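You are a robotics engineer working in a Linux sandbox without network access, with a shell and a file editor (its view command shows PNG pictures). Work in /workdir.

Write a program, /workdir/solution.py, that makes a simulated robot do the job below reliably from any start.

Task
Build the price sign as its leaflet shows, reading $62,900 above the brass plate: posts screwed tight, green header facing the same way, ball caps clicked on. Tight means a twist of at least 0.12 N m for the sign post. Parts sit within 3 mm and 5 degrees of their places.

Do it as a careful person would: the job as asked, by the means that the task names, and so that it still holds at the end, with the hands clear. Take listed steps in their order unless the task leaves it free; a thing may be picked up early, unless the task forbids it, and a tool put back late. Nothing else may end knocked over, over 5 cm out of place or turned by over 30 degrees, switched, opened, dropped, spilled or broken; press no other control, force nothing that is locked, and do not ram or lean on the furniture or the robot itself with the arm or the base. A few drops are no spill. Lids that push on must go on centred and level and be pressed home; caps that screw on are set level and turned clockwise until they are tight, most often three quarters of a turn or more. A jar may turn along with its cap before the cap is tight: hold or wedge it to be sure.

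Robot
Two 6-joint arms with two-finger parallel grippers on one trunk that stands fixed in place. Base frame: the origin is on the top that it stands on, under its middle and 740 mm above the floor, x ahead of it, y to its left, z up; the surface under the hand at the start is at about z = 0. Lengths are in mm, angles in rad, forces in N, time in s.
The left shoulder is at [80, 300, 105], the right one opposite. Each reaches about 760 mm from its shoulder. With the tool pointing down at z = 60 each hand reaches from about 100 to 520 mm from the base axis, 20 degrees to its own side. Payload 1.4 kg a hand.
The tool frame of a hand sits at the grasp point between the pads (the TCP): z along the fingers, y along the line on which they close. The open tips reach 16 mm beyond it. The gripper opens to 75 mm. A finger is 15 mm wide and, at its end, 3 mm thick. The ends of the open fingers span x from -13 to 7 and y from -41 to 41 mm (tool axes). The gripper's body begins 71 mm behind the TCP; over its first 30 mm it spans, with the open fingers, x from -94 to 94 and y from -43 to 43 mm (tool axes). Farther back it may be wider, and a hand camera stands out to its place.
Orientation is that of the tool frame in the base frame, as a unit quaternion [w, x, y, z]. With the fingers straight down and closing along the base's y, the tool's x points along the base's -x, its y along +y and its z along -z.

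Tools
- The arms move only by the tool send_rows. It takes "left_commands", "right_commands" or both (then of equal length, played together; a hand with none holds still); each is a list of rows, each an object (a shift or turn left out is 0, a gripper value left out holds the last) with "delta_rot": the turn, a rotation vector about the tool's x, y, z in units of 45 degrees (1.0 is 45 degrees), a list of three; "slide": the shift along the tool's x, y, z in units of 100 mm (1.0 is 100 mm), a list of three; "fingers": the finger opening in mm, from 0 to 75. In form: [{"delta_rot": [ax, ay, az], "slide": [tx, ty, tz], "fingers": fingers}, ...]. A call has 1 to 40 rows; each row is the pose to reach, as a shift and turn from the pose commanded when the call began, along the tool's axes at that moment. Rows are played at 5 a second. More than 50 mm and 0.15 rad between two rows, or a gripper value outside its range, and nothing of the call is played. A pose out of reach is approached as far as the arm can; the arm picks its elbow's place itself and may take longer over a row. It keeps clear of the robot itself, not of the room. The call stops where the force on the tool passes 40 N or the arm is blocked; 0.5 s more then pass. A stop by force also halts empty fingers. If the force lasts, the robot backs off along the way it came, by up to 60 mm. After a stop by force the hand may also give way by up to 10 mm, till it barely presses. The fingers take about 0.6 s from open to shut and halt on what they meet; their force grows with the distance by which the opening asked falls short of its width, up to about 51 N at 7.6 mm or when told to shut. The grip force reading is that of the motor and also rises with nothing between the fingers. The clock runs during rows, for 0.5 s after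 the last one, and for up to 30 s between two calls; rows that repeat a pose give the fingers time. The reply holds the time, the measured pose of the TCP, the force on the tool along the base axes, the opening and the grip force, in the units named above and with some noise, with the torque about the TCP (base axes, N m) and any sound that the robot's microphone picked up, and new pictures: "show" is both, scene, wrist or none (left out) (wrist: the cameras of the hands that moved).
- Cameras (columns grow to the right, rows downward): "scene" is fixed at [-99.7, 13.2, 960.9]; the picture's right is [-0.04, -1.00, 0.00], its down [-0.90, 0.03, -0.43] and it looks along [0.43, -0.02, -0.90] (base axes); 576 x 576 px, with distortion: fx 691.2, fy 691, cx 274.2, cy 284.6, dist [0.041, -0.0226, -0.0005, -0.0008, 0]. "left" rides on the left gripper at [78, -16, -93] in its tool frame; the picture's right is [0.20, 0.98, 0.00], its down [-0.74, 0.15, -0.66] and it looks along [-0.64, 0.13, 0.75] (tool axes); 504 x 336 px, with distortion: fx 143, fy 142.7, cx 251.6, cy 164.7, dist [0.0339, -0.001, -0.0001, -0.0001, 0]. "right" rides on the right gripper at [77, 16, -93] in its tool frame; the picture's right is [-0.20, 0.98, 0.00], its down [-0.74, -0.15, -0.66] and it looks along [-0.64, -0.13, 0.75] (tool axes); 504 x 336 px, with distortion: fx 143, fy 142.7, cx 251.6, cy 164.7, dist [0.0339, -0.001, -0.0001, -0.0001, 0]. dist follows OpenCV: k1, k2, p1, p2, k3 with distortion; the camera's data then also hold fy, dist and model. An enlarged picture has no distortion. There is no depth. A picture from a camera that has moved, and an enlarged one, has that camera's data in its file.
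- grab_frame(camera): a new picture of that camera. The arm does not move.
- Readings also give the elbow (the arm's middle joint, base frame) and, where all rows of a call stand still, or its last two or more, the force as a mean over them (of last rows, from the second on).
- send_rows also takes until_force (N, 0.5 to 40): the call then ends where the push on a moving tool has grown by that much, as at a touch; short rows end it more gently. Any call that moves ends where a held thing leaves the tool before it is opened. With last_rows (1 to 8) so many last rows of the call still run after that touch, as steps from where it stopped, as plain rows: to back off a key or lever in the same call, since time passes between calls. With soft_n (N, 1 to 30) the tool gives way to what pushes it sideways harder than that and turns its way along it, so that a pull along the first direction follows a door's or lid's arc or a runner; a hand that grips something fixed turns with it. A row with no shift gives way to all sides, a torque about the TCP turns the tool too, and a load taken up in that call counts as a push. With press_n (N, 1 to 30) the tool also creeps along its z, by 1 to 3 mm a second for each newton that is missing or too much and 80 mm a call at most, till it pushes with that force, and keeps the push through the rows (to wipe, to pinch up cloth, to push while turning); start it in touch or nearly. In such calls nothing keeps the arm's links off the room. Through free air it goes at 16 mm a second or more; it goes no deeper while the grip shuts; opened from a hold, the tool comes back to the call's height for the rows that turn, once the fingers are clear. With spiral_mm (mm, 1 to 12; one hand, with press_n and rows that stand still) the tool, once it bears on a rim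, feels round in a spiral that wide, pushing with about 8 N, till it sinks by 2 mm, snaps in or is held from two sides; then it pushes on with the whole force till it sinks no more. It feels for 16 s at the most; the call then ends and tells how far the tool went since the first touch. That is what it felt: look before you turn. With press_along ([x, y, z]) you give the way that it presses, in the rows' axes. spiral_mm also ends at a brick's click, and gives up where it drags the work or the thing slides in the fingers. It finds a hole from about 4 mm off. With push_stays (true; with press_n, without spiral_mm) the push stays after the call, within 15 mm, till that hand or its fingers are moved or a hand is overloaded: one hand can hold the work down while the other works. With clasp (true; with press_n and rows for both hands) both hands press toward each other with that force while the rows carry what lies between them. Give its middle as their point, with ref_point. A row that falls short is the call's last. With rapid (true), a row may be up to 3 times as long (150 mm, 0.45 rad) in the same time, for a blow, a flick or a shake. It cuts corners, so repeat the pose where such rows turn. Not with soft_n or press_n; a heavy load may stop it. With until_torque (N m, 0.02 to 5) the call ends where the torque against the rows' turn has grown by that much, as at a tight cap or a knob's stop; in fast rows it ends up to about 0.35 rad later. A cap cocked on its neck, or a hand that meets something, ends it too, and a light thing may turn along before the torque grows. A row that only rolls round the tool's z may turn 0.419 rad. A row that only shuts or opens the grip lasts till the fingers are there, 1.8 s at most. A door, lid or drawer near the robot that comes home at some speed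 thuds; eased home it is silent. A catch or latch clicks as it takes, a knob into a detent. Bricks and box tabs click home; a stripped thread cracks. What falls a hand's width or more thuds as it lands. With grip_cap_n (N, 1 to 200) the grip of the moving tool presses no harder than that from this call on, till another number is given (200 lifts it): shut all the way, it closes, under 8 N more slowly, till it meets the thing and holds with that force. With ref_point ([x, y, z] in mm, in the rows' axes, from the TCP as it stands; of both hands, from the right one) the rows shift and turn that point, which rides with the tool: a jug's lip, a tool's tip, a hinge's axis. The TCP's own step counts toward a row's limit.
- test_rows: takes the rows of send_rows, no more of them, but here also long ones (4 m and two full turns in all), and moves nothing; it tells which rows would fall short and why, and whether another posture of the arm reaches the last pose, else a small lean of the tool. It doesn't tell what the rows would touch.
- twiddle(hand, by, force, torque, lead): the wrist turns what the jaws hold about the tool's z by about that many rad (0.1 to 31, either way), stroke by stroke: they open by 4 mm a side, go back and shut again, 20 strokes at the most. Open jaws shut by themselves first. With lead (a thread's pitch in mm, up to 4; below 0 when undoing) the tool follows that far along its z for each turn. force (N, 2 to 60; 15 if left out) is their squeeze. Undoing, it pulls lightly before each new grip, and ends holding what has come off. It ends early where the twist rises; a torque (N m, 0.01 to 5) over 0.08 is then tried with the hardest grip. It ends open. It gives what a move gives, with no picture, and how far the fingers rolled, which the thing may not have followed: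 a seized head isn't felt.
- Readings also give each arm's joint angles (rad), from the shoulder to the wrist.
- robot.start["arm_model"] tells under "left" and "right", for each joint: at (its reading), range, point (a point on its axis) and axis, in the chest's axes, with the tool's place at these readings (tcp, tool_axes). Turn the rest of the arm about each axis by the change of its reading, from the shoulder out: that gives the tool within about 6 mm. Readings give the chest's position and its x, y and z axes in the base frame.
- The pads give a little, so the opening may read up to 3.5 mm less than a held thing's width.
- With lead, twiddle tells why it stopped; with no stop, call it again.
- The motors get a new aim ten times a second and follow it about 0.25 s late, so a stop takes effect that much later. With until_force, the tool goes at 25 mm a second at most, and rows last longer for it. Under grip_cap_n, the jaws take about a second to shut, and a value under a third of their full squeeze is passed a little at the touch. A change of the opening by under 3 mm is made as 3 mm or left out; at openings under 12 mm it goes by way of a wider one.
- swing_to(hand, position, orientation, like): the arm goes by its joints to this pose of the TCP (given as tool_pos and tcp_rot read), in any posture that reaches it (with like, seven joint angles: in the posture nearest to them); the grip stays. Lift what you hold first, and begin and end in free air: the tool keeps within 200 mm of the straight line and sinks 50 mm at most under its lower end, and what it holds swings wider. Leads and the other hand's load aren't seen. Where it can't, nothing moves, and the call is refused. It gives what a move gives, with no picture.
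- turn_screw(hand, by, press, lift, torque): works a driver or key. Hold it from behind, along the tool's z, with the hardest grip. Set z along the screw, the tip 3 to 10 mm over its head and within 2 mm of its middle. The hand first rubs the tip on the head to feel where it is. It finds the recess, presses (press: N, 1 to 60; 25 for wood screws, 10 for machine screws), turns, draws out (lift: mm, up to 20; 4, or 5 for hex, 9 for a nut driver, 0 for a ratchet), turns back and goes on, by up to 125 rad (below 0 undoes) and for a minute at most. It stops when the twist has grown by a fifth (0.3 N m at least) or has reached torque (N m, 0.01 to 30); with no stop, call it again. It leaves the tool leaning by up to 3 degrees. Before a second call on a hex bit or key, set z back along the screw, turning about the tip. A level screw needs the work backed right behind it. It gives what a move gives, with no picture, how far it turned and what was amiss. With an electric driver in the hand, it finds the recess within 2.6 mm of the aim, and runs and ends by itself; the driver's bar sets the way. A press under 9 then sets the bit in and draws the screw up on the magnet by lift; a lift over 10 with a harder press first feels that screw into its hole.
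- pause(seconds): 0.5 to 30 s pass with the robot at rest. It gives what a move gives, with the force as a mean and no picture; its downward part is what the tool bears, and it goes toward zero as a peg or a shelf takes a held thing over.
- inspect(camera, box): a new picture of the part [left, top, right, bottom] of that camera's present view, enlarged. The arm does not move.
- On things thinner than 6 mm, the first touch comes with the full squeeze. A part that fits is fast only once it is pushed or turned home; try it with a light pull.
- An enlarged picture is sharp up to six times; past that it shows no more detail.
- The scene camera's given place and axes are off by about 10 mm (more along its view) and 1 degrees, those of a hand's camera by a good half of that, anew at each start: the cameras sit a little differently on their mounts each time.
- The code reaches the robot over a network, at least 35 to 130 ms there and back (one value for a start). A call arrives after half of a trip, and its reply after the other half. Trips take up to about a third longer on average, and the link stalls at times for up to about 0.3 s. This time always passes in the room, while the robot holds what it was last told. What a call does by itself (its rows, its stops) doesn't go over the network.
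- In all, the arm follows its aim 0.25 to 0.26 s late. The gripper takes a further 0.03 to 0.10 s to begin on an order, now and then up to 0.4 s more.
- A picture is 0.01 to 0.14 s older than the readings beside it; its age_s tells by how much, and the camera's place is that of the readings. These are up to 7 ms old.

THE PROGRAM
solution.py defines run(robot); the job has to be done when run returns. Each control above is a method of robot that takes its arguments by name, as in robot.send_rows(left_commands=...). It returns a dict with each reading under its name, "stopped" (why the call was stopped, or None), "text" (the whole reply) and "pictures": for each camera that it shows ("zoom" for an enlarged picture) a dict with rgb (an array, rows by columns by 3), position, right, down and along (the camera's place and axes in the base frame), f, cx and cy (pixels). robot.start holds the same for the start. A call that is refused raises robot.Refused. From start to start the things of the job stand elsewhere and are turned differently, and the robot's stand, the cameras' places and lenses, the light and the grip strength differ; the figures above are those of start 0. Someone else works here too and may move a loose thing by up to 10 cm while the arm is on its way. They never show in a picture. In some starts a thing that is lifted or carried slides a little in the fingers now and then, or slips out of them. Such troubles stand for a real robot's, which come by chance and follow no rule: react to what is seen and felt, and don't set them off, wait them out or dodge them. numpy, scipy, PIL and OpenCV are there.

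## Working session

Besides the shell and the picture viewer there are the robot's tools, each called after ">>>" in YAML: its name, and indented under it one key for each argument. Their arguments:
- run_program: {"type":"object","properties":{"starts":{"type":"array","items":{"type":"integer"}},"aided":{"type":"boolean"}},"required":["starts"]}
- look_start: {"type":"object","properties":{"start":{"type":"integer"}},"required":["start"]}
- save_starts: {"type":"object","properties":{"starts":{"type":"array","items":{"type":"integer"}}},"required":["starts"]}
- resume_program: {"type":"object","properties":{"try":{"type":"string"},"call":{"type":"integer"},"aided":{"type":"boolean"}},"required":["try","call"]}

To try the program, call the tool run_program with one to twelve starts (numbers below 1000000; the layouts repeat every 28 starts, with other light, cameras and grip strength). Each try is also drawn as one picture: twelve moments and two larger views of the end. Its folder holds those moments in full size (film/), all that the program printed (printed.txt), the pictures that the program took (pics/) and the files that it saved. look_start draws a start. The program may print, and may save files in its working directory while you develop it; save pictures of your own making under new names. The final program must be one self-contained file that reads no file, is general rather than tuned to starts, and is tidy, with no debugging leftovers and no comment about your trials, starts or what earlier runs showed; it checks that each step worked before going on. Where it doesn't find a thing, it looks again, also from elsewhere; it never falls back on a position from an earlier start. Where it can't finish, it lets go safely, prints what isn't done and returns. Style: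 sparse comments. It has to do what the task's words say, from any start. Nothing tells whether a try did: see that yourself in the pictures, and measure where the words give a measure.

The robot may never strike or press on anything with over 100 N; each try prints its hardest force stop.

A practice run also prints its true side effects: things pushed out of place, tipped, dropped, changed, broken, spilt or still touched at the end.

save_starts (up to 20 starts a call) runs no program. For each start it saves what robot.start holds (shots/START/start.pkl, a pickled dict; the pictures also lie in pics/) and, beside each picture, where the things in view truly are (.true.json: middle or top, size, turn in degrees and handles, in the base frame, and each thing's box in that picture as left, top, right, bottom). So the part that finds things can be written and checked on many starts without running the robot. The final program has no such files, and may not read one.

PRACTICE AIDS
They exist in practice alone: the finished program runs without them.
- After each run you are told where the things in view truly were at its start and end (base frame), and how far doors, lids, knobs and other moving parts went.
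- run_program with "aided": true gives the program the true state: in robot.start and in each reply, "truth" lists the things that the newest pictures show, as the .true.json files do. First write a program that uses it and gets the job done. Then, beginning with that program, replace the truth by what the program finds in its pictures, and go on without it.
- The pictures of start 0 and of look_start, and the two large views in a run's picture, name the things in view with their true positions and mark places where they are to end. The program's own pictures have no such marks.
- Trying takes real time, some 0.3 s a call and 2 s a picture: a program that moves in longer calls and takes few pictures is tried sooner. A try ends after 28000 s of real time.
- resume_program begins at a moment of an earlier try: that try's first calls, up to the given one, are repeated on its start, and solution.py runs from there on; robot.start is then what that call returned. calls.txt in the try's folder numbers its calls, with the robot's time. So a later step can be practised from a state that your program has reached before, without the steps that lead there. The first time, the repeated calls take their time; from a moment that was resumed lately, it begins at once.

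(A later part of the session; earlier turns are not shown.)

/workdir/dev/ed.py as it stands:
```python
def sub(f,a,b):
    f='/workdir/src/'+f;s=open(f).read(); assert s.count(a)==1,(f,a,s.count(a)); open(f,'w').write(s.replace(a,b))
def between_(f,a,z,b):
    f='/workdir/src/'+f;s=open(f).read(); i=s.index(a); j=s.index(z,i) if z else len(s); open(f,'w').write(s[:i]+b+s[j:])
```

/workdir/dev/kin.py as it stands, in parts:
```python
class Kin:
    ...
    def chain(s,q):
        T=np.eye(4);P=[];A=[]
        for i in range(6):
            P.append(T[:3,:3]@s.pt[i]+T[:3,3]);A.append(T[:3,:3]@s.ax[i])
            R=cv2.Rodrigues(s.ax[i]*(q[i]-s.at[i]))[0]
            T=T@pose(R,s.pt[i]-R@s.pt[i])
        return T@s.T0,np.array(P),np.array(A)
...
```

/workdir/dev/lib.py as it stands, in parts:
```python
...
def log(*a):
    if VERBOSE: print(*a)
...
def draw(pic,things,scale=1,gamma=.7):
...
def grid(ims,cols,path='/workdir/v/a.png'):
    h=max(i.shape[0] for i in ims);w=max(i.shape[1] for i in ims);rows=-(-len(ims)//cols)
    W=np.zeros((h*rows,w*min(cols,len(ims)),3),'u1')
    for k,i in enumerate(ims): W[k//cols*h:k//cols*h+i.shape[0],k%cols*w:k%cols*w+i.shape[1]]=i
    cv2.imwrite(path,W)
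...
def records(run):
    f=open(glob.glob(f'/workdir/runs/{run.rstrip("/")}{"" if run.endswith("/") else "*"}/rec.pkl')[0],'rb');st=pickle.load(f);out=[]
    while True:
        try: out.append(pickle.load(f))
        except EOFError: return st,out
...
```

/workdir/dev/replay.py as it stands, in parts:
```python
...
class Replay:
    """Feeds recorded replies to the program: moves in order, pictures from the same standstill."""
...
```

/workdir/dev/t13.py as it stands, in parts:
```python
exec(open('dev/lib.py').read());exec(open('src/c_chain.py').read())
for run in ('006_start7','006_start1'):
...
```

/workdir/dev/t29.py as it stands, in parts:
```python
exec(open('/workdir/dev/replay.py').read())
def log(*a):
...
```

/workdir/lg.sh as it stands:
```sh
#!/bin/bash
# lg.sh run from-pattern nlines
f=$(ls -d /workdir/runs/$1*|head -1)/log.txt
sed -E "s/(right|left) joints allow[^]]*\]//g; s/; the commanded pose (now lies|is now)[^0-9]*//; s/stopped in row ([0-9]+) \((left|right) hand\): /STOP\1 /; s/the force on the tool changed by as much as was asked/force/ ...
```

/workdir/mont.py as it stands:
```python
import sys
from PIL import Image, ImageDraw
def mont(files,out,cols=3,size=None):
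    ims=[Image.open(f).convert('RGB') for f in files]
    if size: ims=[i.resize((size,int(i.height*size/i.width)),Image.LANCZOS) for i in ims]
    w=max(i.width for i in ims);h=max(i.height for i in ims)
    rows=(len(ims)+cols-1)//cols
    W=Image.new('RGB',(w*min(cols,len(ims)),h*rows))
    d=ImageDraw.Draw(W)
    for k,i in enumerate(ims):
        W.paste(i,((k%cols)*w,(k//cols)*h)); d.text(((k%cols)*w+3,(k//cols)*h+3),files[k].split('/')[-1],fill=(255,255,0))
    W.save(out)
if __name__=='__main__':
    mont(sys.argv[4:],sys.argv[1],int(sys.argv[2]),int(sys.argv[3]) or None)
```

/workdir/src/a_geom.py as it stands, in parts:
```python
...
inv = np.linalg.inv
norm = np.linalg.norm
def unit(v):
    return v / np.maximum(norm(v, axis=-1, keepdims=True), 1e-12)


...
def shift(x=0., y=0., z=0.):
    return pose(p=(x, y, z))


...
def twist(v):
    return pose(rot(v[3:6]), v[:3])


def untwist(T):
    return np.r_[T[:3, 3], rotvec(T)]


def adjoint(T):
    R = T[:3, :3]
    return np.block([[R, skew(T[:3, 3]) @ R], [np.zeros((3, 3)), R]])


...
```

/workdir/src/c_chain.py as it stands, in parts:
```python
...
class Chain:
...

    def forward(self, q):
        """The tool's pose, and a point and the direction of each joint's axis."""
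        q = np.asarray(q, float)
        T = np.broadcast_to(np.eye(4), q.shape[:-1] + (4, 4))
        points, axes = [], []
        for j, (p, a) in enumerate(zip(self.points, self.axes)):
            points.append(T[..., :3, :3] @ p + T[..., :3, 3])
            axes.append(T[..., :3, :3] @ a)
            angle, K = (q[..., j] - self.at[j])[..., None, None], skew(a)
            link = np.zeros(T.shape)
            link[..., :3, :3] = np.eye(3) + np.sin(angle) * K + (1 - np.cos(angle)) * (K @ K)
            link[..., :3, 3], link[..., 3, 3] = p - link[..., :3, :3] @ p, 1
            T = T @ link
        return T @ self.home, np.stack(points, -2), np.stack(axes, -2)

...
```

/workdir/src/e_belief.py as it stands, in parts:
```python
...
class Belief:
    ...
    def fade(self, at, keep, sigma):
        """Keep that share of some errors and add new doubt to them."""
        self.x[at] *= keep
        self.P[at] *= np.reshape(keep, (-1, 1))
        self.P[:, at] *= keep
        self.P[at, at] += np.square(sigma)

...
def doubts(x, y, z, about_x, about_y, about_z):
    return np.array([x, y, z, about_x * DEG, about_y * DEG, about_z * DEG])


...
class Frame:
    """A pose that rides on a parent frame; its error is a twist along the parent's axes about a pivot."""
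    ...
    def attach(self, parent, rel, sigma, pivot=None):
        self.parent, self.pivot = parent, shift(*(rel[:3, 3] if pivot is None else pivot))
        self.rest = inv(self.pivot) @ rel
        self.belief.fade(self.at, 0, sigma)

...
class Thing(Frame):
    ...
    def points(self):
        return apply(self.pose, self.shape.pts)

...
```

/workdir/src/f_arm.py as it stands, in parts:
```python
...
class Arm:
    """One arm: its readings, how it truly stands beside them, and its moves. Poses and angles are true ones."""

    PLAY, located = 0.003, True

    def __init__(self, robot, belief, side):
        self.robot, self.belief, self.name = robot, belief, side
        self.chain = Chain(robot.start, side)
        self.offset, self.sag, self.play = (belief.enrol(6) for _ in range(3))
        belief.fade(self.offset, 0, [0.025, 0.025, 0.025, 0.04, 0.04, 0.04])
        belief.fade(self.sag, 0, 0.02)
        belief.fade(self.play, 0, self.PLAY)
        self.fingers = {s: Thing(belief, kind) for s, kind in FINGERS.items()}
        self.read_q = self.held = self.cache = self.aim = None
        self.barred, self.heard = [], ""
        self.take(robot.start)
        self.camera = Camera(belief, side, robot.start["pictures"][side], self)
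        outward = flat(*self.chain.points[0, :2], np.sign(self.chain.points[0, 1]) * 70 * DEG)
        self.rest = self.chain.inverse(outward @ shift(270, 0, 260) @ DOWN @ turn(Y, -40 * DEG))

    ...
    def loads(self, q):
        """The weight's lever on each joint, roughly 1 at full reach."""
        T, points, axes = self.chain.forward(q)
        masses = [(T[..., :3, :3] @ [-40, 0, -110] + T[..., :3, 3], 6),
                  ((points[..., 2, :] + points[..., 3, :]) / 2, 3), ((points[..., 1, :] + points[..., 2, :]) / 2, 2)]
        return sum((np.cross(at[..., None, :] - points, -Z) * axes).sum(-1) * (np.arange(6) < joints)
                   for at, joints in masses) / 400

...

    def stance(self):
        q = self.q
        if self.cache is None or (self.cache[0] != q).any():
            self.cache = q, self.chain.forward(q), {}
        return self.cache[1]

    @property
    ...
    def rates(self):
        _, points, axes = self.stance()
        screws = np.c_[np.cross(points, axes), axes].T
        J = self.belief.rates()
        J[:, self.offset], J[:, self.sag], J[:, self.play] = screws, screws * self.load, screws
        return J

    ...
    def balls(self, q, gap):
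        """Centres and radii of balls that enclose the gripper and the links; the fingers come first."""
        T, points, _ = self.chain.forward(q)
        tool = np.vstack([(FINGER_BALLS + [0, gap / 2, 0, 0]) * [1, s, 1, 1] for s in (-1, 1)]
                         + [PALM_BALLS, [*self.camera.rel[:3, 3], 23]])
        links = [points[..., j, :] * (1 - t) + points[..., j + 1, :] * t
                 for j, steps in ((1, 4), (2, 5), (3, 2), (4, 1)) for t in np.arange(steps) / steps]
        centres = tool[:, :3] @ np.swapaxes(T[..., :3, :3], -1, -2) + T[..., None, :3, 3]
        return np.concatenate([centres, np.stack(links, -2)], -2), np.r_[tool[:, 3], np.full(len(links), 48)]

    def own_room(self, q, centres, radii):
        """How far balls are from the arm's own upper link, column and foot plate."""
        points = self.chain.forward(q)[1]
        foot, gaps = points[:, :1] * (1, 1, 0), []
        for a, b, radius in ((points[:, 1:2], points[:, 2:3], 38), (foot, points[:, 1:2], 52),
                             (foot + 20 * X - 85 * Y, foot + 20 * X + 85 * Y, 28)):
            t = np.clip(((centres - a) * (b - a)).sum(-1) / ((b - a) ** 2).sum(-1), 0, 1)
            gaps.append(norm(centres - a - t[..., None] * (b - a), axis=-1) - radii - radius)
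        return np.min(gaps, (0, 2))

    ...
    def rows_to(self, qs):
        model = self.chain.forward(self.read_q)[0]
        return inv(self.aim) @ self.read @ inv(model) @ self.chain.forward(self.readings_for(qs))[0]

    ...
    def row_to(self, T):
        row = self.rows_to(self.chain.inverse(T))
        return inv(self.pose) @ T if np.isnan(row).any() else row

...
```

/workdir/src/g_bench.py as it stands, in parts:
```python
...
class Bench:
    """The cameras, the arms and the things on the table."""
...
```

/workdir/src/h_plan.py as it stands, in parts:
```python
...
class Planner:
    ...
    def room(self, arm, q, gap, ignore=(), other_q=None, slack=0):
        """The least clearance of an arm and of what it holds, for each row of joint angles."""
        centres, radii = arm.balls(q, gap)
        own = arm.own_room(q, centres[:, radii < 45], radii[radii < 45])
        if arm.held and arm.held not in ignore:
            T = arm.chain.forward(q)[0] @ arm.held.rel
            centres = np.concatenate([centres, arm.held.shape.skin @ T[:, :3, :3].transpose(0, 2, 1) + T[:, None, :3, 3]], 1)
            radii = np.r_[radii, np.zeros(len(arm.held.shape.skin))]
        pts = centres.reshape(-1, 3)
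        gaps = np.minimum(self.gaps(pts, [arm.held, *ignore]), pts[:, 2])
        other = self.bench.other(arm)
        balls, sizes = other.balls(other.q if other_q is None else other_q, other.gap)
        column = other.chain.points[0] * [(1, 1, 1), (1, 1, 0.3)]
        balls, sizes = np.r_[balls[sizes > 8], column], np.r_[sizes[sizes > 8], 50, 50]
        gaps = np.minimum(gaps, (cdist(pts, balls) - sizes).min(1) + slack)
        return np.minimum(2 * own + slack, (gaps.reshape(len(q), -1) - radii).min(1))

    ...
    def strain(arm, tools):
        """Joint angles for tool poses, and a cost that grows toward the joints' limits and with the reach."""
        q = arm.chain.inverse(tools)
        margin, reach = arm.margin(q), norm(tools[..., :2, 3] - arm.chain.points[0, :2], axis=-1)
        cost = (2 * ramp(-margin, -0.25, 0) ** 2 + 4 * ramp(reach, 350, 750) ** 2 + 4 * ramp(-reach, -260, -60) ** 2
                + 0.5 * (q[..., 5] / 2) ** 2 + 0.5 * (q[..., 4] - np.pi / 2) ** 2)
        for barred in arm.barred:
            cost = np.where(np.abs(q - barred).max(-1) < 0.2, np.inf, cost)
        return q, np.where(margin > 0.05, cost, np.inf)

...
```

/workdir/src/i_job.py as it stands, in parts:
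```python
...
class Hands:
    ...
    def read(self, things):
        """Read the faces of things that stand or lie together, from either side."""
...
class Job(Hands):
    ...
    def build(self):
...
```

```bash
cd /workdir && cat dev/lib.py | head -60; ls /tmp/k_*; cat > dev/k2.py <<'EOF'
exec(open('/workdir/dev/lib.py').read())
import glob
from scipy.optimize import minimize
data=[]
for f in sorted(glob.glob('/tmp/k_018*.pkl')):
    s,out=pickle.load(open(f,'rb'))
    class Rb: start=s
    b=Bench(Rb)
    for a in b.arms:
        o=[x for x in out if x['side']==a.name and x['share']>.65]
        if len(o)>=4: data.append((f[-6:-4],a,o))
print([(n,a.name,len(o)) for n,a,o in data])
def screws(a,q):
    T,p,ax=a.chain.forward(q);return T,p,ax,np.c_[np.cross(p,ax),ax].T
def feats(a,x,q):
    T,p,ax,S=screws(a,q);C=T@x['mount'];A=adjoint(inv(C));F={}
    F['off3']=A@S[:,:3];F['offw']=A@S[:,3:];L=a.loads(x['q'])
    F['sag']=A@S*L
    F['camt']=np.eye(6)[:,:3];F['camr']=np.eye(6)[:,3:]
    base=adjoint(shift(*a.chain.points[0]*(1,1,0)))
    F['baset']=(A@base)[:,:3];F['baser']=(A@base)[:,3:5]
    cols=[]
    for j in range(1,6):
        u=unit(np.cross(ax[j],ax[j-1])) if norm(np.cross(ax[j],ax[j-1]))>.01 else unit(p[j]-p[j-1])
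        for d in (u,np.cross(ax[j],u)): cols.append(np.r_[np.cross(p[j],d),d])
    F['skew']=A@np.array(cols).T
    F['len']=A@np.array([np.r_[unit(p[j+1]-p[j]),0,0,0] for j in (1,2,3)]).T
    F['gain']=A@S*(x['q']-a.chain.at)
    F['sin']=np.c_[A@S*np.sin(x['q']),A@S*np.cos(x['q'])]
    F['sin2']=np.c_[A@S*np.sin(2*x['q']),A@S*np.cos(2*x['q'])]
    d=x['hist'][-1]-x['hist'][-2]
    F['back']=A@S*np.tanh(d/0.02)
    F['lsign']=A@S*np.tanh(L/0.01)
    # sideways flex under the weight: moment about the axes across each joint
    tool=T[:3,:3]@[-40,0,-110]+T[:3,3];cols=[]
    for j in (0,1,2,3):
        m=np.cross(tool-p[j],-Z)/400;m=m-ax[j]*(m@ax[j]);cols.append(np.r_[np.cross(p[j],m),m])
    F['flex']=A@np.array(cols).T
    return C,F,A@S
sets=[]
for n,a,o in data:
    # linearise about a first estimate
    off=np.zeros(6);cam=np.zeros(6)
    for it in range(3):
        H=np.diag(1/np.r_[[.03]*6,[6]*3,[.01]*3]**2);g=-H@np.r_[off,cam]
        for x in o:
            x2=dict(x,mount=x['mount']@twist(cam));C,F,S=feats(a,x2,x['q']+off);r=untwist(inv(C)@x['C']);J=np.c_[S,np.eye(6)]
            W=inv(np.eye(6)+x['W']@(S@S.T*.005**2))@x['W'];H+=J.T@W@J;g+=J.T@W@r
        d=np.linalg.solve(H,g);off+=d[:6];cam+=d[6:]
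    rows=[]
    for x in o:
        x2=dict(x,mount=x['mount']@twist(cam));C,F,S=feats(a,x2,x['q']+off);r=untwist(inv(C)@x['C'])+S@off+cam
        rows.append((r,F,S,inv(x['W']+np.diag([1e-4]*3+[1]*3)),x['q']))
    sets.append(rows)
pickle.dump(sets,open('/tmp/ksets.pkl','wb'))
def nll(sig,play):
    tot=0
    for rows in sets:
        r=np.concatenate([x[0] for x in rows]);K=block_diag(*[x[3]+x[2]@np.diag(play**2*np.ones(6))@x[2].T for x in rows])
        for k,v in sig.items():
            F=np.vstack([x[1][k] for x in rows]);K=K+F@F.T*v**2
        tot+=.5*r@np.linalg.solve(K,r)+.5*np.linalg.slogdet(K)[1]
    return tot
init=dict(off3=.025,offw=.04,sag=.02,camt=6,camr=.01,baset=2,baser=.005,skew=.003,len=1,gain=.005,sin=.005,sin2=.003,back=.003,lsign=.003,flex=.005)
def fit(keys):
    f=lambda v:nll(dict(zip(keys,np.exp(v[:-1]))),np.exp(v[-1]))
    res=minimize(f,np.log([init[k] for k in keys]+[.003]),method='L-BFGS-B',options=dict(maxiter=30))
    return round(res.fun,1),{k:round(float(v),4) for k,v in zip(keys+['play'],np.exp(res.x))}
base=['off3','offw','sag','camt','camr']
print(fit(base))
for k in init:
    if k not in base: print(k,fit(base+[k]))
print(fit(list(init)))
EOF
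OMP_NUM_THREADS=1 python3 dev/k2.py
```

```text
import pickle,json,sys,glob,time
for f in sorted(glob.glob('/workdir/src/[a-y]_*.py')): exec(compile(open(f).read(),f,'exec'))
np.set_printoptions(precision=2,suppress=True,linewidth=170)
VERBOSE=False
def log(*a):
    if VERBOSE: print(*a)
def snap(*a,**k): pass
def draw(pic,things,scale=1,gamma=.7):
    im=(255*(np.clip(pic.rgb,0,255)/255)**gamma).astype('u1')[...,::-1].copy()
    im=cv2.resize(im,None,fx=scale,fy=scale,interpolation=cv2.INTER_CUBIC)
    C=inv(pic.pose)
    for t in things:
        T=C@t.pose
        for m,p,_,o in t.shape.contours(inv(T)[:3,3],1.5):
            q=apply(T,p);q=q[q[:,2]>5]
            u=((pic.project(q)+.5)*scale-.5).round().astype(int)
            u=u[(u>=0).all(1)&(u[:,0]<im.shape[1])&(u[:,1]<im.shape[0])];im[u[:,1],u[:,0]]=(255,255,0)
    return im
def grid(ims,cols,path='/workdir/v/a.png'):
    h=max(i.shape[0] for i in ims);w=max(i.shape[1] for i in ims);rows=-(-len(ims)//cols)
    W=np.zeros((h*rows,w*min(cols,len(ims)),3),'u1')
    for k,i in enumerate(ims): W[k//cols*h:k//cols*h+i.shape[0],k%cols*w:k%cols*w+i.shape[1]]=i
    cv2.imwrite(path,W)
def truth(s):
    out=[]
    for c in ('scene','left','right'):
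        for t in json.load(open(f'/workdir/shots/{s}/pics/000_{c}.true.json'))['things']:
            if not any(t['name']==o['name'] and t['centre']==o['centre'] for o in out): out.append(t)
    return out
def records(run):
    f=open(glob.glob(f'/workdir/runs/{run.rstrip("/")}{"" if run.endswith("/") else "*"}/rec.pkl')[0],'rb');st=pickle.load(f);out=[]
    while True:
        try: out.append(pickle.load(f))
        except EOFError: return st,out
def readpose(r,side): return pose(Rotation.from_quat(np.roll(r[side+'_tcp_rot'],-1)).as_matrix(),r[side+'_tool_pos'])
/tmp/k_018_start29.pkl
/tmp/k_018_start33.pkl
/tmp/k_018_start34.pkl
/tmp/k_018_start44.pkl
/tmp/k_018_start48.pkl
/tmp/k_018_start52.pkl
[('29', 'left', 5), ('29', 'right', 9), ('33', 'right', 9), ('34', 'left', 6), ('34', 'right', 9), ('44', 'left', 5), ('44', 'right', 11), ('48', 'left', 7), ('48', 'right', 7), ('52', 'left', 8), ('52', 'right', 10)]
(np.float64(-518.0), {'off3': 0.0106, 'offw': 0.0187, 'sag': 0.0049, 'camt': 4.3314, 'camr': 0.0081, 'play': 0.004})
baset (np.float64(-591.8), {'off3': 0.0058, 'offw': 0.0197, 'sag': 0.0039, 'camt': 4.0397, 'camr': 0.0048, 'baset': 3.764, 'play': 0.0021})
baser (np.float64(-541.3), {'off3': 0.0101, 'offw': 0.0198, 'sag': 0.0066, 'camt': 4.2618, 'camr': 0.0087, 'baser': 0.0119, 'play': 0.0029})
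skew (np.float64(-521.0), {'off3': 0.0108, 'offw': 0.0167, 'sag': 0.0052, 'camt': 4.3376, 'camr': 0.0087, 'skew': 0.0051, 'play': 0.0037})
len (np.float64(-528.2), {'off3': 0.0081, 'offw': 0.0208, 'sag': 0.0046, 'camt': 4.0657, 'camr': 0.0071, 'len': 3.1234, 'play': 0.0036})
gain (np.float64(-519.8), {'off3': 0.0094, 'offw': 0.018, 'sag': 0.0033, 'camt': 4.3631, 'camr': 0.008, 'gain': 0.0049, 'play': 0.0038})
sin (np.float64(-520.2), {'off3': 0.0082, 'offw': 0.0172, 'sag': 0.0029, 'camt': 4.3732, 'camr': 0.0081, 'sin': 0.0059, 'play': 0.0037})
sin2 (np.float64(-523.6), {'off3': 0.0092, 'offw': 0.0173, 'sag': 0.0007, 'camt': 4.4044, 'camr': 0.0076, 'sin2': 0.0053, 'play': 0.0032})
back (np.float64(-518.5), {'off3': 0.0103, 'offw': 0.0185, 'sag': 0.0042, 'camt': 4.3189, 'camr': 0.0084, 'back': 0.0016, 'play': 0.0038})
lsign (np.float64(-518.0), {'off3': 0.0106, 'offw': 0.0187, 'sag': 0.0049, 'camt': 4.3329, 'camr': 0.0081, 'lsign': 0.0001, 'play': 0.004})
flex (np.float64(-518.0), {'off3': 0.0106, 'offw': 0.0187, 'sag': 0.0049, 'camt': 4.3296, 'camr': 0.0081, 'flex': 0.0004, 'play': 0.004})
(np.float64(-653.4), {'off3': 0.0031, 'offw': 0.0201, 'sag': 0.0003, 'camt': 4.2292, 'camr': 0.0072, 'baset': 3.8026, 'baser': 0.0116, 'skew': 0.0013, 'len': 0.3365, 'gain': 0.0001, 'sin': 0.0004, 'sin2': 0.0011, 'back': 0.0007, 'lsign': 0.0017, 'flex': 0.0067, 'play': 0.0001})
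```

```bash
cd /workdir && cat > /tmp/k3.py <<'EOF'
src=open('/workdir/dev/k2.py').read()
exec(src[:src.index("base=['off3'")])
base=['off3','offw','sag','camt','camr','baset','baser']
print(fit(base))
for k in init:
    if k not in base: print(k,fit(base+[k]))
print(fit(base+['flex','lsign']))
print(fit(base+['flex','back']))
EOF
OMP_NUM_THREADS=1 python3 /tmp/k3.py
```

```text
[('29', 'left', 5), ('29', 'right', 9), ('33', 'right', 9), ('34', 'left', 6), ('34', 'right', 9), ('44', 'left', 5), ('44', 'right', 11), ('48', 'left', 7), ('48', 'right', 7), ('52', 'left', 8), ('52', 'right', 10)]
(np.float64(-649.4), {'off3': 0.0037, 'offw': 0.0204, 'sag': 0.0035, 'camt': 4.25, 'camr': 0.0072, 'baset': 3.8086, 'baser': 0.0115, 'play': 0.0009})
skew (np.float64(-649.6), {'off3': 0.0034, 'offw': 0.0202, 'sag': 0.0038, 'camt': 4.2663, 'camr': 0.0072, 'baset': 3.7847, 'baser': 0.0117, 'skew': 0.0015, 'play': 0.0008})
len (np.float64(-649.6), {'off3': 0.0032, 'offw': 0.0206, 'sag': 0.0037, 'camt': 4.2622, 'camr': 0.007, 'baset': 3.7525, 'baser': 0.0114, 'len': 0.9218, 'play': 0.0008})
gain (np.float64(-649.4), {'off3': 0.0037, 'offw': 0.0204, 'sag': 0.0035, 'camt': 4.245, 'camr': 0.0072, 'baset': 3.8034, 'baser': 0.0115, 'gain': 0.0005, 'play': 0.0009})
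sin (np.float64(-649.7), {'off3': 0.0033, 'offw': 0.0203, 'sag': 0.0034, 'camt': 4.2507, 'camr': 0.0072, 'baset': 3.8046, 'baser': 0.0115, 'sin': 0.0017, 'play': 0.0008})
sin2 (np.float64(-650.1), {'off3': 0.0033, 'offw': 0.0202, 'sag': 0.0032, 'camt': 4.2656, 'camr': 0.007, 'baset': 3.7908, 'baser': 0.0114, 'sin2': 0.0013, 'play': 0.0008})
back (np.float64(-650.2), {'off3': 0.0039, 'offw': 0.0204, 'sag': 0.003, 'camt': 4.2289, 'camr': 0.0071, 'baset': 3.8055, 'baser': 0.0115, 'back': 0.0007, 'play': 0.0007})
lsign (np.float64(-650.4), {'off3': 0.0038, 'offw': 0.0203, 'sag': 0.0031, 'camt': 4.2702, 'camr': 0.0075, 'baset': 3.8255, 'baser': 0.0115, 'lsign': 0.0017, 'play': 0.0007})
flex (np.float64(-649.9), {'off3': 0.0039, 'offw': 0.0205, 'sag': 0.0019, 'camt': 4.2344, 'camr': 0.0073, 'baset': 3.8151, 'baser': 0.0116, 'flex': 0.0074, 'play': 0.0009})
(np.float64(-650.9), {'off3': 0.0039, 'offw': 0.0205, 'sag': 0.0014, 'camt': 4.2579, 'camr': 0.0076, 'baset': 3.8401, 'baser': 0.0116, 'flex': 0.0071, 'lsign': 0.0016, 'play': 0.0006})
(np.float64(-650.8), {'off3': 0.004, 'offw': 0.0206, 'sag': 0.0007, 'camt': 4.2218, 'camr': 0.0072, 'baset': 3.8114, 'baser': 0.0116, 'flex': 0.0075, 'back': 0.0007, 'play': 0.0007})
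```

```bash
cd /workdir && cat > /tmp/k4.py <<'EOF'
src=open('/workdir/dev/k2.py').read()
exec(src[:src.index("base=['off3'")])
sig={'off3': 0.008, 'offw': 0.0204, 'sag': 0.0035, 'camt': 4.25, 'camr': 0.0072, 'baset': 5, 'baser': 0.015}
for (n,a,o),rows in zip(data,sets):
    r=np.concatenate([x[0] for x in rows]);K=block_diag(*[x[3]+x[2]@x[2].T*.0009**2 for x in rows])
    F={k:np.vstack([x[1][k] for x in rows]) for k in sig}
    for k,v in sig.items(): K=K+F[k]@F[k].T*v**2
    al=np.linalg.solve(K,r)
    print(n,a.name[0],*[f"{k} {(v**2*F[k].T@al*(1 if v>1 else 1000)).round(0 if v<1 else 1)}" for k,v in sig.items() if k not in('camr',)])
EOF
OMP_NUM_THREADS=1 python3 /tmp/k4.py
```

```text
[('29', 'left', 5), ('29', 'right', 9), ('33', 'right', 9), ('34', 'left', 6), ('34', 'right', 9), ('44', 'left', 5), ('44', 'right', 11), ('48', 'left', 7), ('48', 'right', 7), ('52', 'left', 8), ('52', 'right', 10)]
29 l off3 [-6.  2. -2.] offw [-24. -14.  -8.] sag [ 0.  2. -0.  0. -0. -0.] camt [-1.4 -2.8 -4.6] baset [-5.4  0.6 -0.8] baser [ 5. -2.]
29 r off3 [-4. -1.  6.] offw [ -9. -17. -17.] sag [ 0. -1.  1. -0.  0.  0.] camt [-2.3 -0.2  4. ] baset [-0.7 -1.2 -3.6] baser [ -6. -13.]
33 r off3 [-2.  1.  4.] offw [ 15. -14. -13.] sag [ 0. -2.  1.  0. -0.  0.] camt [-3.6 -5.8 -1.1] baset [ 5.2 -3.2  2.6] baser [-15. -11.]
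34 l off3 [ 4. -3.  1.] offw [-19.   3.  -1.] sag [ 0.  1. -0. -0.  0. -0.] camt [-1.4 -0.9 -0.2] baset [-3.7 -0.4 -4.5] baser [ 9. -6.]
34 r off3 [3. 8. 4.] offw [ 29.  30. -32.] sag [ 0. -3.  1. -0.  0.  0.] camt [3.3 6.5 3. ] baset [5.7 2.2 0.3] baser [-11.  -6.]
44 l off3 [ 7. -1.  3.] offw [-16. -24.  19.] sag [ 0.  3.  1.  0. -0. -0.] camt [ 0.7  1.4 -0.5] baset [0.  4.6 0.2] baser [ 6. -6.]
44 r off3 [-0.  2. -3.] offw [-18.  -8.  -3.] sag [ 0.  3.  0.  0.  0. -0.] camt [ -3.9  -2.  -13. ] baset [-2.9 -2.8 -1.3] baser [-3. -5.]
48 l off3 [-8.  8.  5.] offw [ 14. -21. -28.] sag [0. 0. 1. 0. 0. 0.] camt [ 2.7 -0.1  6.6] baset [4.7 1.2 0.3] baser [ 22. -20.]
48 r off3 [-4.  2. -9.] offw [-27. -11.  36.] sag [ 0.  7. -0.  1. -0.  0.] camt [-0.1 -1.2 -7.1] baset [-8.3 -2.8  4.5] baser [7. 3.]
52 l off3 [3. 4. 5.] offw [35.  7.  1.] sag [ 0.  3.  1. -1.  0.  0.] camt [-0.4  0.5  0.4] baset [ 9.6  2.8 -1.5] baser [ 13. -15.]
52 r off3 [-1.  0. -1.] offw [9. 7. 3.] sag [ 0.  0.  0.  0.  0. -0.] camt [-7.4  4.1 -2.9] baset [ 1.9  0.5 -3.5] baser [ -5. -11.]
```

```bash
cd /workdir && cp -r src src_v18 && python3 - <<'EOF'
exec(open('/workdir/dev/ed.py').read())
import re
sub('c_chain.py','''    def forward(self, q):
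        """The tool's pose, and a point and the direction of each joint's axis."""
        q = np.asarray(q, float)
        T = np.broadcast_to(np.eye(4), q.shape[:-1] + (4, 4))''','''    def forward(self, q, base=np.eye(4)):
        """The tool's pose, and a point and the direction of each joint's axis."""
        q = np.asarray(q, float)
        T = np.broadcast_to(base, q.shape[:-1] + (4, 4))''')
for f in ('h_plan.py','i_job.py'):
    s=open('/workdir/src/'+f).read()
    s=s.replace('arm.chain.inverse','arm.inverse').replace('arm.chain.forward','arm.forward')
    open('/workdir/src/'+f,'w').write(s)
sub('f_arm.py','PLAY, located = 0.003, True','PLAY, located = 0.0015, True')
sub('f_arm.py','''        belief.fade(self.offset, 0, [0.025, 0.025, 0.025, 0.04, 0.04, 0.04])
        belief.fade(self.sag, 0, 0.02)
''','''        self.base = Frame(belief)
        self.base.attach(belief, np.eye(4), doubts(5, 5, 4, 0.8, 0.8, 0.3), self.chain.points[0] * (1, 1, 0))
        belief.fade(self.offset, 0, [0.008, 0.008, 0.008, 0.028, 0.028, 0.028])
        belief.fade(self.sag, 0, 0.006)
''')
sub('f_arm.py','''    def stance(self):
        q = self.q
        if self.cache is None or (self.cache[0] != q).any():
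            self.cache = q, self.chain.forward(q), {}
        return self.cache[1]
''','''    def forward(self, q):
        return self.chain.forward(q, self.base.pose)

    def inverse(self, T):
        return self.chain.inverse(inv(self.base.pose) @ T)

    def stance(self):
        key = np.r_[self.q, self.belief.x[self.base.at]]
        if self.cache is None or (self.cache[0] != key).any():
            self.cache = key, self.forward(self.q), {}
        return self.cache[1]
''')
sub('f_arm.py','        J = self.belief.rates()\n','        J = self.base.rates()\n')
sub('f_arm.py','''        T, points, _ = self.chain.forward(q)
        tool =''','''        T, points, _ = self.forward(q)
        tool =''')
sub('f_arm.py','        points = self.chain.forward(q)[1]\n','        points = self.forward(q)[1]\n')
sub('f_arm.py','row = self.rows_to(self.chain.inverse(T))','row = self.rows_to(self.inverse(T))')
EOF
grep -n "chain\.\(forward\|inverse\)" src/*.py; cat dev/fake.py | head -80; cat dev/replay.py
```

```text
src/f_arm.py:25:        self.rest = self.chain.inverse(outward @ shift(270, 0, 260) @ DOWN @ turn(Y, -40 * DEG))
src/f_arm.py:41:        q = self.chain.inverse(read)
src/f_arm.py:50:        T, points, axes = self.chain.forward(q)
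src/f_arm.py:65:        return self.chain.forward(q, self.base.pose)
src/f_arm.py:68:        return self.chain.inverse(inv(self.base.pose) @ T)
src/f_arm.py:155:        model = self.chain.forward(self.read_q)[0]
src/f_arm.py:156:        return inv(self.aim) @ self.read @ inv(model) @ self.chain.forward(self.readings_for(qs))[0]
src/f_arm.py:161:        T = self.chain.forward(fine)[0]
exec(open('/workdir/dev/lib.py').read())
import traceback
class Fake:
    class Refused(Exception): pass
    def __init__(s,n):
        s.start=pickle.load(open(f'/workdir/shots/{n}/start.pkl','rb'));s.r={k:v for k,v in s.start.items() if k.startswith(('left_','right_'))}
        s.T={a:readpose(s.start,a) for a in('left','right')};s.ch={a:Chain(s.start,a) for a in s.T};s.t=0;s.hard=0;s.width=0
    def test_rows(s,**k): return {'text':'ok'}
    def send_rows(s,**k):
        a='left' if 'left_commands' in k else 'right';rows=k[a+'_commands'];assert 1<=len(rows)<=40,len(rows)
        P=np.eye(4)
        for r in rows:
            D=pose(rot(np.array(r['delta_rot'])*np.pi/4),np.array(r['slide'])*100)
            v=rotvec(inv(P)@D);pure=norm(D[:3,3])<1e-9 and norm(v[:2])<1e-9
            assert norm(D[:3,3]-P[:3,3])<50 and norm(v)<(0.419 if pure else 0.15),(D,P,v);P=D
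            q=s.ch[a].inverse(s.T[a]@D);assert s.ch[a].margin(q)>-0.01,('limit',q)
        s.T[a]=s.T[a]@D;s.t+=len(rows)/5+.6;st=None
        if 'fingers' in r: s.r[a+'_finger_gap']=max(r['fingers'],s.width)if r['fingers']==0 else r['fingers']
        if k.get('until_torque',0)>.15:
            s.hard+=1
            if s.hard%6 in(5,0): st='torque'
        s.r[a+'_tool_pos']=s.T[a][:3,3];s.r[a+'_tcp_rot']=np.roll(Rotation.from_matrix(s.T[a][:3,:3]).as_quat(),1);s.r[a+'_joint angles']=np.insert(q,2,0)
        return dict(s.r,stopped=st,text='',pictures={},clock=s.t,heard='snap' if k.get('until_force',0)>30 or k.get('until_force')==26 and s.t%2<1 else '')
def place(b,n):
    tr=truth(n);g=lambda nm:[t for t in tr if t['name']==nm]
    F=lambda t:flat(*t['centre'][:2],t['yaw']*DEG)
    b.plinth.attach(b.belief,F(g('sign plinth')[0]),0);b.header.attach(b.belief,F(g('sign header')[0]),0)
    d=g('dollar tile')[0];b.rack.attach(b.belief,F(d)@shift(26),0)
    for t,o in zip(b.posts,g('sign post')): t.attach(b.belief,F(o),0)
    for t,o in zip(b.caps,g('ball cap')):
        T=turn(Z,CAPYAW(o))@CAP.rests[0][0];T=shift(*(np.r_[o['centre'][:2],0]-apply(T,CAP.shape.centre)*[1,1,0]))@T;t.attach(b.belief,T,0)
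    h=g('sign header')[0];yaw=h['yaw']*DEG;yaw=yaw if np.sin(yaw)<0 else yaw+np.pi
    b.leaflet.attach(b.belief,flat(*h['centre'][:2],yaw)@shift(100,85),0)
    for t,c in zip(b.tiles,'095$2036'): t.sign=None;t.true=c
    assert all(t.located for t in b.things),[t.name for t in b.things if not t.located]
def simulate(n,seed=0):
    global CAPYAW
    rng=np.random.default_rng(n+100*seed);CAPYAW=lambda o:rng.uniform(0,6.3) if seed else (o['yaw']+180)*DEG
    R=Fake(n);J=Job(R);b=J.bench;place(b,n);ev=[]
    b.shoot=lambda c,r=None:c.lens;b.zoom=lambda c,*a,**k:c.lens;b.observe=lambda *a,**k:{};b.search=b.forget_moved=lambda p:None
    b.read=lambda p,t:setattr(t,'sign',getattr(t,'true',HEADING))
    truey=b.plinth.pose[:3,1].copy()
    if b.plinth.pose[1,0]>0: b.plinth.redefine(turn(Z,np.pi))
    b.shows_plate=lambda p:b.plinth.pose[:3,1]@truey>0
    pick=J.surround
    def p2(t,arm,k,h): R.width=t.kind.grasps[k].width;ev.append(f'{t.name[0]}{arm.name[0].upper()}{k}') if t.parent is not b.plinth else 0;pick(t,arm,k,h)
    J.surround=p2
    t0=time.time()
    try: J.build()
    except Exception as e: print(n,'EXC',repr(e)[:200],traceback.format_exc().split('\n')[-5:-3] if not isinstance(e,Trouble) else '')
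    print(n,' '.join(ev),'sim',round(R.t),'cpu',round(time.time()-t0),flush=True)
    return J
if __name__=='__main__':
    for n in eval(sys.argv[1]): simulate(n,int(sys.argv[2]) if len(sys.argv)>2 else 0)
exec(open('/workdir/dev/lib.py').read())
class Replay:
    """Feeds recorded replies to the program: moves in order, pictures from the same standstill."""
    class Refused(Exception): pass
    def __init__(s,run):
        s.start,s.rec=records(run);s.i=0;s.used=set()
    def block(s):
        j=s.i
        while j<len(s.rec) and s.rec[j][0]!='send_rows': j+=1
        return j
    def send_rows(s,**kw):
        j=s.block();n,k,r=s.rec[j];s.i=j+1
        assert ('left_commands' in k)==('left_commands' in kw),(j,'side')
        return r
    def test_rows(s,**kw):
        for j in range(s.i,s.block()):
            if s.rec[j][0]=='test_rows' and j not in s.used: s.used.add(j);return s.rec[j][2]
        return {'text':'ok'}
    def grab_frame(s,camera):
        return next(r for n,k,r in s.rec[s.i:s.block()] if n=='grab_frame' and k['camera']==camera)
    def inspect(s,camera,box):
        c=[(np.abs(np.subtract(k['box'],box)).sum(),j) for j,(n,k,r) in enumerate(s.rec) if s.i<=j<s.block() and n=='inspect' and k['camera']==camera]
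        return s.rec[min(c)[1]][2]
```

```bash
cd /workdir && ./lg.sh 018_start40 "SIGNS" 1; grep -n "glyph\|SIGNS\|TROUBLE\|large\|plate\|snap" runs/018_start40/log.txt | head -70 | cut -c1-150
```

```text
SIGNS [None, None, None, None, None, None, None, None] heading
2:  snap 0 left
6:  snap 1 right
9:large leaflet 24841 0.62 [524. -20.   0.] -91
10:large plinth 7211 0.89 [197.   6.   0.] 110
12:  snap 2 scene
13:large rack 3424 0.51 [375.  20.   0.] 92
15:  snap 3 scene
16:large header 1370 0.34 [445.  87.  -0.] 91
18:  snap 4 scene
22:  snap 5 scene
25:  snap 6 scene
28:  snap 7 scene
31:  snap 8 scene
32:  snap 9 scene
33:plate False
41:  snap 10 right
43:  snap 11 right
45:  snap 12 right
46:plate 0.6618558060039172
59:  snap 13 right
65:  snap 14 right
66:   glyph [(0.2, '$'), (0.19, '7'), (0.18, '1')]
67:   glyph [(0.21, '2'), (0.18, '9'), (0.17, '5')]
68:   glyph [(0.27, '7'), (0.25, '4'), (0.21, '5')]
69:   glyph [(0.14, '4'), (0.1, '$'), (0.02, '0')]
70:   glyph [(0.36, '3'), (0.3, '8'), (0.28, '9')]
71:   glyph [(0.24, '9'), (0.2, '6'), (0.17, '3')]
72:   glyph [(0.36, '8'), (0.35, '3'), (0.3, '$')]
73:   glyph [(0.2, '5'), (0.18, '9'), (0.14, '6')]
75:  snap 15 right
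88:  snap 16 right
95:  snap 17 right
96:   glyph [(0.35, '4'), (0.33, '3'), (0.28, '9')]
97:   glyph [(0.34, '0'), (0.3, '5'), (0.29, '6')]
98:   glyph [(0.11, '9'), (0.08, '0'), (0.07, '7')]
99:   glyph [(0.1, '2'), (0.1, '0'), (0.08, '1')]
100:   glyph [(0.18, '4'), (0.17, '9'), (0.17, '$')]
101:   glyph [(0.24, '$'), (0.2, '8'), (0.19, '2')]
102:   glyph [(0.21, '6'), (0.19, '4'), (0.19, '0')]
104:  snap 18 right
112:  snap 19 right
118:  snap 20 right
119:   glyph [(0.27, '4'), (0.24, '5'), (0.24, '1')]
120:   glyph [(0.34, '2'), (0.28, '5'), (0.27, '3')]
121:   glyph [(0.39, '9'), (0.33, '8'), (0.25, '3')]
122:   glyph [(0.24, '9'), (0.21, '3'), (0.19, '5')]
123:   glyph [(0.55, '9'), (0.44, '3'), (0.39, '4')]
124:   glyph [(0.26, '9'), (0.26, '2'), (0.25, '3')]
125:   glyph [(0.71, '9'), (0.48, '3'), (0.46, '2')]
126:   glyph [(0.24, '9'), (0.19, '3'), (0.18, '6')]
128:  snap 21 right
132:SIGNS [None, None, None, None, None, None, None, None] heading
134:TROUBLE the part was not found
137:  snap 22 scene
140:  snap 23 scene
142:  snap 24 scene
145:  snap 25 scene
147:  snap 26 scene
149:  snap 27 scene
151:  snap 28 scene
153:  snap 29 scene
154:  snap 30 scene
162:  snap 31 right
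168:  snap 32 right
169:   glyph [(0.24, '1'), (0.22, '4'), (0.19, '$')]
170:   glyph [(0.18, '$'), (0.15, '4'), (0.04, '1')]
171:   glyph [(0.41, '7'), (0.38, '3'), (0.33, '8')]
172:   glyph [(0.27, '9'), (0.2, '8'), (0.2, '6')]
173:   glyph [(0.64, '9'), (0.42, '7'), (0.41, '3')]
174:   glyph [(0.27, '9'), (0.26, '5'), (0.26, '3')]
```

```bash
cd /workdir && python3 mont.py v/a.png 3 504 runs/018_start40/s003.jpg runs/018_start40/s013.jpg runs/018_start40/s014.jpg runs/018_start40/s016.jpg runs/018_start40/s017.jpg runs/018_start40/s020.jpg; sed -n 10,16p runs/018_start40/log.txt; sed -n 55,65p runs/018_start40/log.txt | cut -c1-200
```

```text
large plinth 7211 0.89 [197.   6.   0.] 110
  saw {'plinth': 0.92}
  snap 2 scene
large rack 3424 0.51 [375.  20.   0.] 92
  saw {'rack': 0.48}
  snap 3 scene
large header 1370 0.34 [445.  87.  -0.] 91
  right 15 rows {} at [ 465.9 -273.5  213.3] F [-3.3 -0.1 -3.3] M [-0.04  0.04  0.05] gap 55.1 None 35.6
   #22 send_rows right joints allow a turn about the tool's z of: [1.222, -2.967]
  right 14 rows {'show': 'wrist'} at [360.4  97.7 144.4] F [-3.7 -3.7 -1.9] M [ 0.01 -0.04 -0.03] gap 55.1 None 38.9
  saw {'rack': 0.18}
  snap 13 right
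  saw {'tile': 0.41, 'rack': 0.0}
  saw {'tile': 0.41}
  saw {'tile': 0.34}
  saw {'tile': 0.38}
  saw {'tile': 0.4}
  snap 14 right
```

View /workdir/v/a.png

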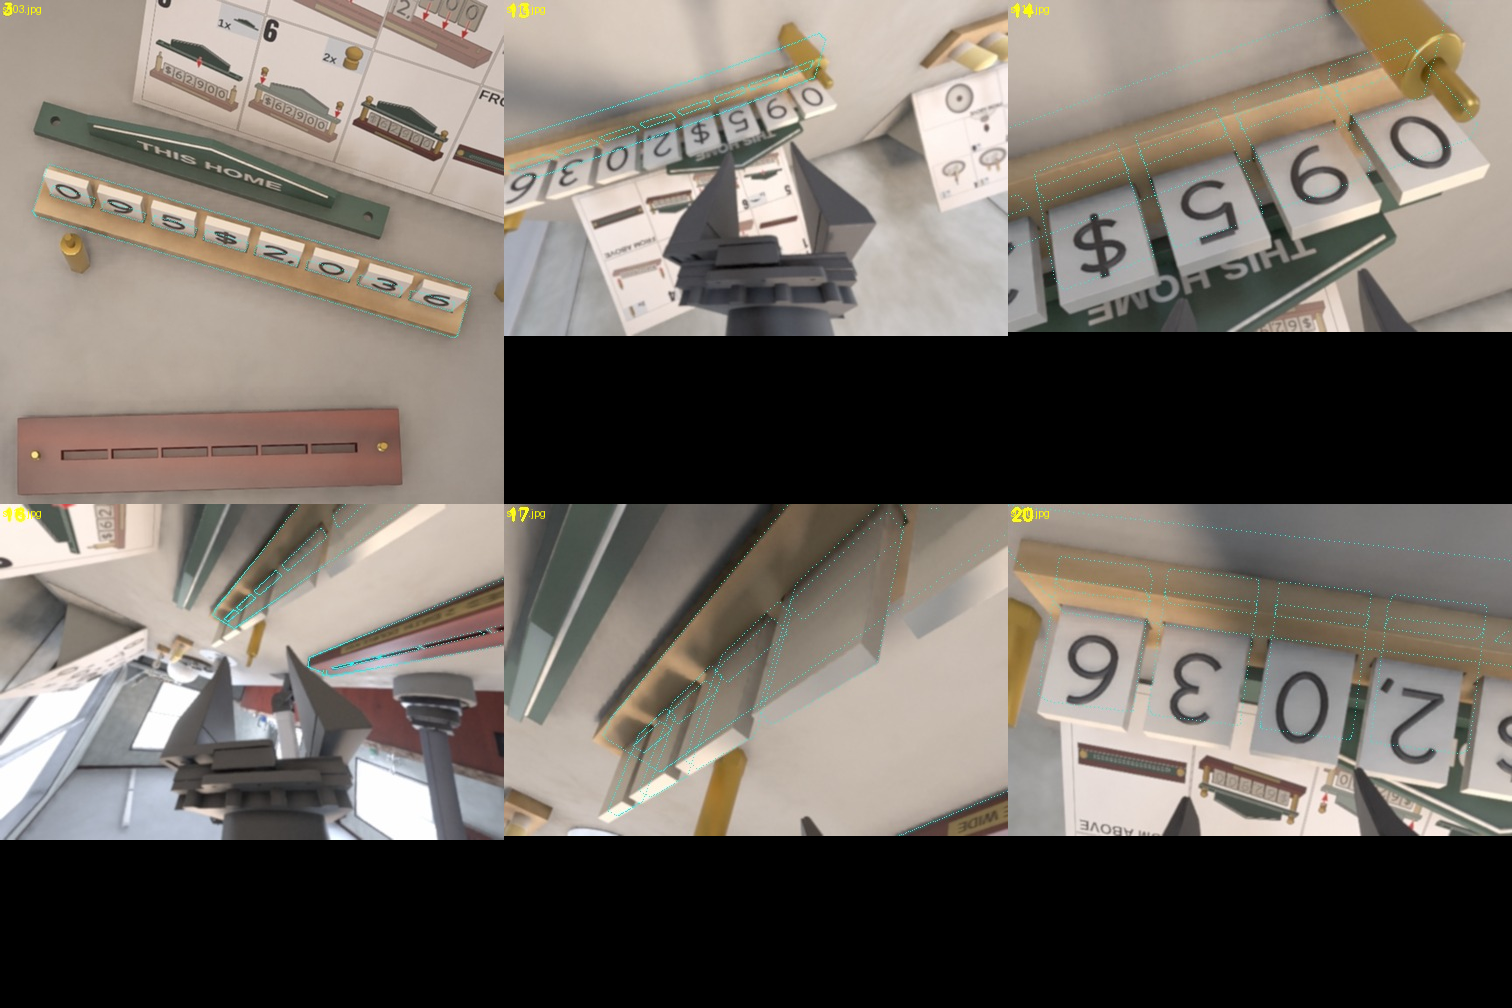

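```bash
cd /workdir && sed -n 33,56p runs/018_start40/log.txt | cut -c1-160; cat > dev/rp.py <<'EOF'
# replay a run through the present program: rp.py RUN [lines]
exec(open('/workdir/dev/replay.py').read())
import traceback
run=sys.argv[1];R=Replay(run);OUT=[];SN=[]
def log(*a): OUT.append(f'{R.i} '+' '.join(str(x) for x in a))
def snap(pics,things,b):
    for p in pics: SN.append(draw(p,things));log('  snap',len(SN)-1,p.camera.name)
J=Job(R)
stop=int(sys.argv[2]) if len(sys.argv)>2 else 10**9
sr=R.send_rows
def send(**k):
    if R.i>stop: raise KeyboardInterrupt
    return sr(**k)
R.send_rows=send
try: J.build()
except BaseException as e: log('END',repr(e))
open('/tmp/rp.txt','w').write('\n'.join(OUT));pickle.dump(SN,open('/tmp/rp.pkl','wb'))
EOF
python3 dev/rp.py 018_start40 40; grep -v "rows\|route" /tmp/rp.txt | cut -c1-140 | head -70
```

```text
plate False
   #14 test_rows right hand would fall short: row 15, 16, 17, 18, 19, 20 (row 15: joint 4 at its end (1 is at the shoulder); short by 23.0 mm and 3.211 rad; ano
  route 4 lack 0 ends [57.1 42.8]
   #15 send_rows right joints allow a turn about the tool's z of: [3.316, -0.873]
  right 23 rows {} at [ 369.4 -296.7  225.5] F [-0.9  0.3 -1.3] M [ 0.02 -0.01 -0.05] gap 55.1 None 16.4
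   #16 send_rows right joints allow a turn about the tool's z of: [4.189, 0.0]
  right 22 rows {'show': 'wrist'} at [208.5  12.9  87.8] F [0.2 0.4 0.4] M [-0.03  0.    0.03] gap 55.1 None 21.3
  saw {'plinth': 0.7}
  snap 10 right
  saw {'plinth': 0.6}
  snap 11 right
  saw {'plinth': 0.59}
  snap 12 right
plate 0.6618558060039172
  route 4 lack 0 ends [48.9 57.1]
   #18 send_rows right joints allow a turn about the tool's z of: [3.316, -1.047]
  right 23 rows {} at [ 365.2 -327.2  226.9] F [-1.2 -0.2 -1.8] M [-0.02 -0.01  0.07] gap 55.1 None 26.7
   #19 send_rows right joints allow a turn about the tool's z of: [2.094, -2.094]
  right 22 rows {} at [ 148.8 -550.9  261.2] F [ 0.4 -0.5  2.4] M [0.05 0.04 0.01] gap 55.1 None 31.7
   #20 test_rows every row is in reach
  route 4 lack 0 ends [57.1 41.6]
   #21 send_rows right joints allow a turn about the tool's z of: [1.571, -2.618]
  right 15 rows {} at [ 465.9 -273.5  213.3] F [-3.3 -0.1 -3.3] M [-0.04  0.04  0.05] gap 55.1 None 35.6
   #22 send_rows right joints allow a turn about the tool's z of: [1.222, -2.967]
0   saw {'finger': 0.87}
0   snap 0 left
2   saw {'finger': 0.92}
2   snap 1 right
4 large leaflet 24841 0.62 [524. -20.   0.] -91
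4 large plinth 7211 0.89 [197.   6.   0.] 110
4   saw {'plinth': 0.92}
4   snap 2 scene
4 large rack 3424 0.51 [375.  20.   0.] 92
4   saw {'rack': 0.48}
4   snap 3 scene
4 large header 1370 0.34 [445.  87.  -0.] 91
4   saw {'header': 1.0}
4   snap 4 scene
4 header text 3.099945239177127
4 small post 8745 0.91 [ 429. -232.    0.] [0. 0. 1.]
4   saw {'post': 0.88}
4   snap 5 scene
4 small cap 7478 0.89 [ 225. -301.   10.] [ 0.93 -0.35  0.09]
4   saw {'cap': 0.86}
4   snap 6 scene
4 small cap 7262 0.87 [104. 210.  10.] [-0.21  0.97  0.09]
4   saw {'cap': 0.84}
4   snap 7 scene
4 small post 6982 0.88 [324. 177.   0.] [0. 0. 1.]
4   saw {'post': 0.7}
4   snap 8 scene
4   snap 9 scene
4 plate False
16   saw {'plinth': 0.71}
16   snap 10 right
16   saw {'plinth': 0.6}
16   snap 11 right
16   saw {'plinth': 0.63}
16   snap 12 right
16 plate 0.6732847257093949
22   saw {'rack': 0.01}
22   snap 13 right
22   saw {'tile': 0.39, 'rack': 0.0}
22   saw {'tile': 0.38}
22   saw {'tile': 0.44}
22   snap 14 right
22    glyph [(0.2, '1'), (0.19, '$'), (0.15, '7')]
22    glyph [(0.13, '2'), (0.13, '$'), (0.12, '3')]
22    glyph [(0.41, '7'), (0.32, '3'), (0.31, '5')]
22    glyph [(0.14, '4'), (0.12, '9'), (0.09, '8')]
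22    glyph [(0.47, '9'), (0.44, '3'), (0.39, '7')]
22    glyph [(0.27, '9'), (0.24, '6'), (0.23, '3')]
22    glyph [(0.37, '8'), (0.35, '3'), (0.3, '$')]
22    glyph [(0.22, '5'), (0.19, '9'), (0.18, '3')]
22   saw {'finger': 0.99}
22   snap 15 right
29   saw {'plinth': 0.42, 'rack': 0.68}
29   snap 16 right
29   saw {'tile': 0.59, 'plinth': 0.0, 'rack': 0.21}
29   saw {'tile': 0.59, 'rack': 0.21}
29   saw {'tile': 0.58}
29   saw {'tile': 0.56}
29   saw {'tile': 0.56}
29   saw {'tile': 0.56}
29   snap 17 right
29    glyph [(0.45, '1'), (0.37, '4'), (0.3, '3')]
29    glyph [(0.34, '0'), (0.28, '5'), (0.27, '6')]
29    glyph [(0.12, '9'), (0.09, '0'), (0.07, '7')]
29    glyph [(0.17, '2'), (0.13, '0'), (0.07, '1')]
29    glyph [(0.17, '$'), (0.16, '9'), (0.16, '4')]
29    glyph [(0.24, '$'), (0.2, '8'), (0.19, '2')]
29    glyph [(0.21, '6'), (0.2, '4'), (0.18, '0')]
29   saw {'finger': 0.61}
29   snap 18 right
```

```bash
cd /workdir && cat > dev/sn.py <<'EOF'
exec(open('/workdir/dev/lib.py').read())
S=pickle.load(open('/tmp/rp.pkl','rb'));grid([S[int(k)] for k in sys.argv[2:]],int(sys.argv[1]))
EOF
python3 dev/sn.py 3 10 11 12 13 16 17; python3 - <<'EOF'
exec(open('/workdir/dev/lib.py').read())
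s,R=records('018_start40')
for t in s['truth']:
    if 'plinth' in t['name'] or 'tile' in t['name']: print(t['name'],t['centre'],t['yaw'])
for i in (15,16,21,22,28):
    for t in R[i][2].get('truth') or []:
        if 'plinth' in t['name'] or 'nine' in t['name']: print(i,t['name'],t['centre'],t['yaw'])
EOF
```

```text
sign plinth [203.0, -14.0, 19.0] 110.0
zero tile [397.0, 190.0, 38.0] -88.0
nine tile [399.0, 138.0, 38.0] -88.0
dollar tile [402.0, 34.0, 38.0] -88.0
two tile [403.0, -18.0, 38.0] -88.0
zero tile [404.0, -70.0, 38.0] -88.0
six tile [407.0, -174.0, 38.0] -88.0
three tile [406.0, -122.0, 38.0] -88.0
five tile [400.0, 86.0, 38.0] -88.0
15 sign plinth [203.0, -14.0, 19.0] 110.0
15 nine tile [399.0, 138.0, 38.0] -88.0
16 sign plinth [203.0, -14.0, 19.0] 110.0
16 nine tile [399.0, 138.0, 38.0] -88.0
21 sign plinth [203.0, -14.0, 19.0] 110.0
21 nine tile [399.0, 138.0, 38.0] -88.0
22 sign plinth [203.0, -14.0, 19.0] 110.0
22 nine tile [399.0, 138.0, 38.0] -88.0
28 sign plinth [203.0, -14.0, 19.0] 110.0
28 nine tile [399.0, 138.0, 38.0] -88.0
```

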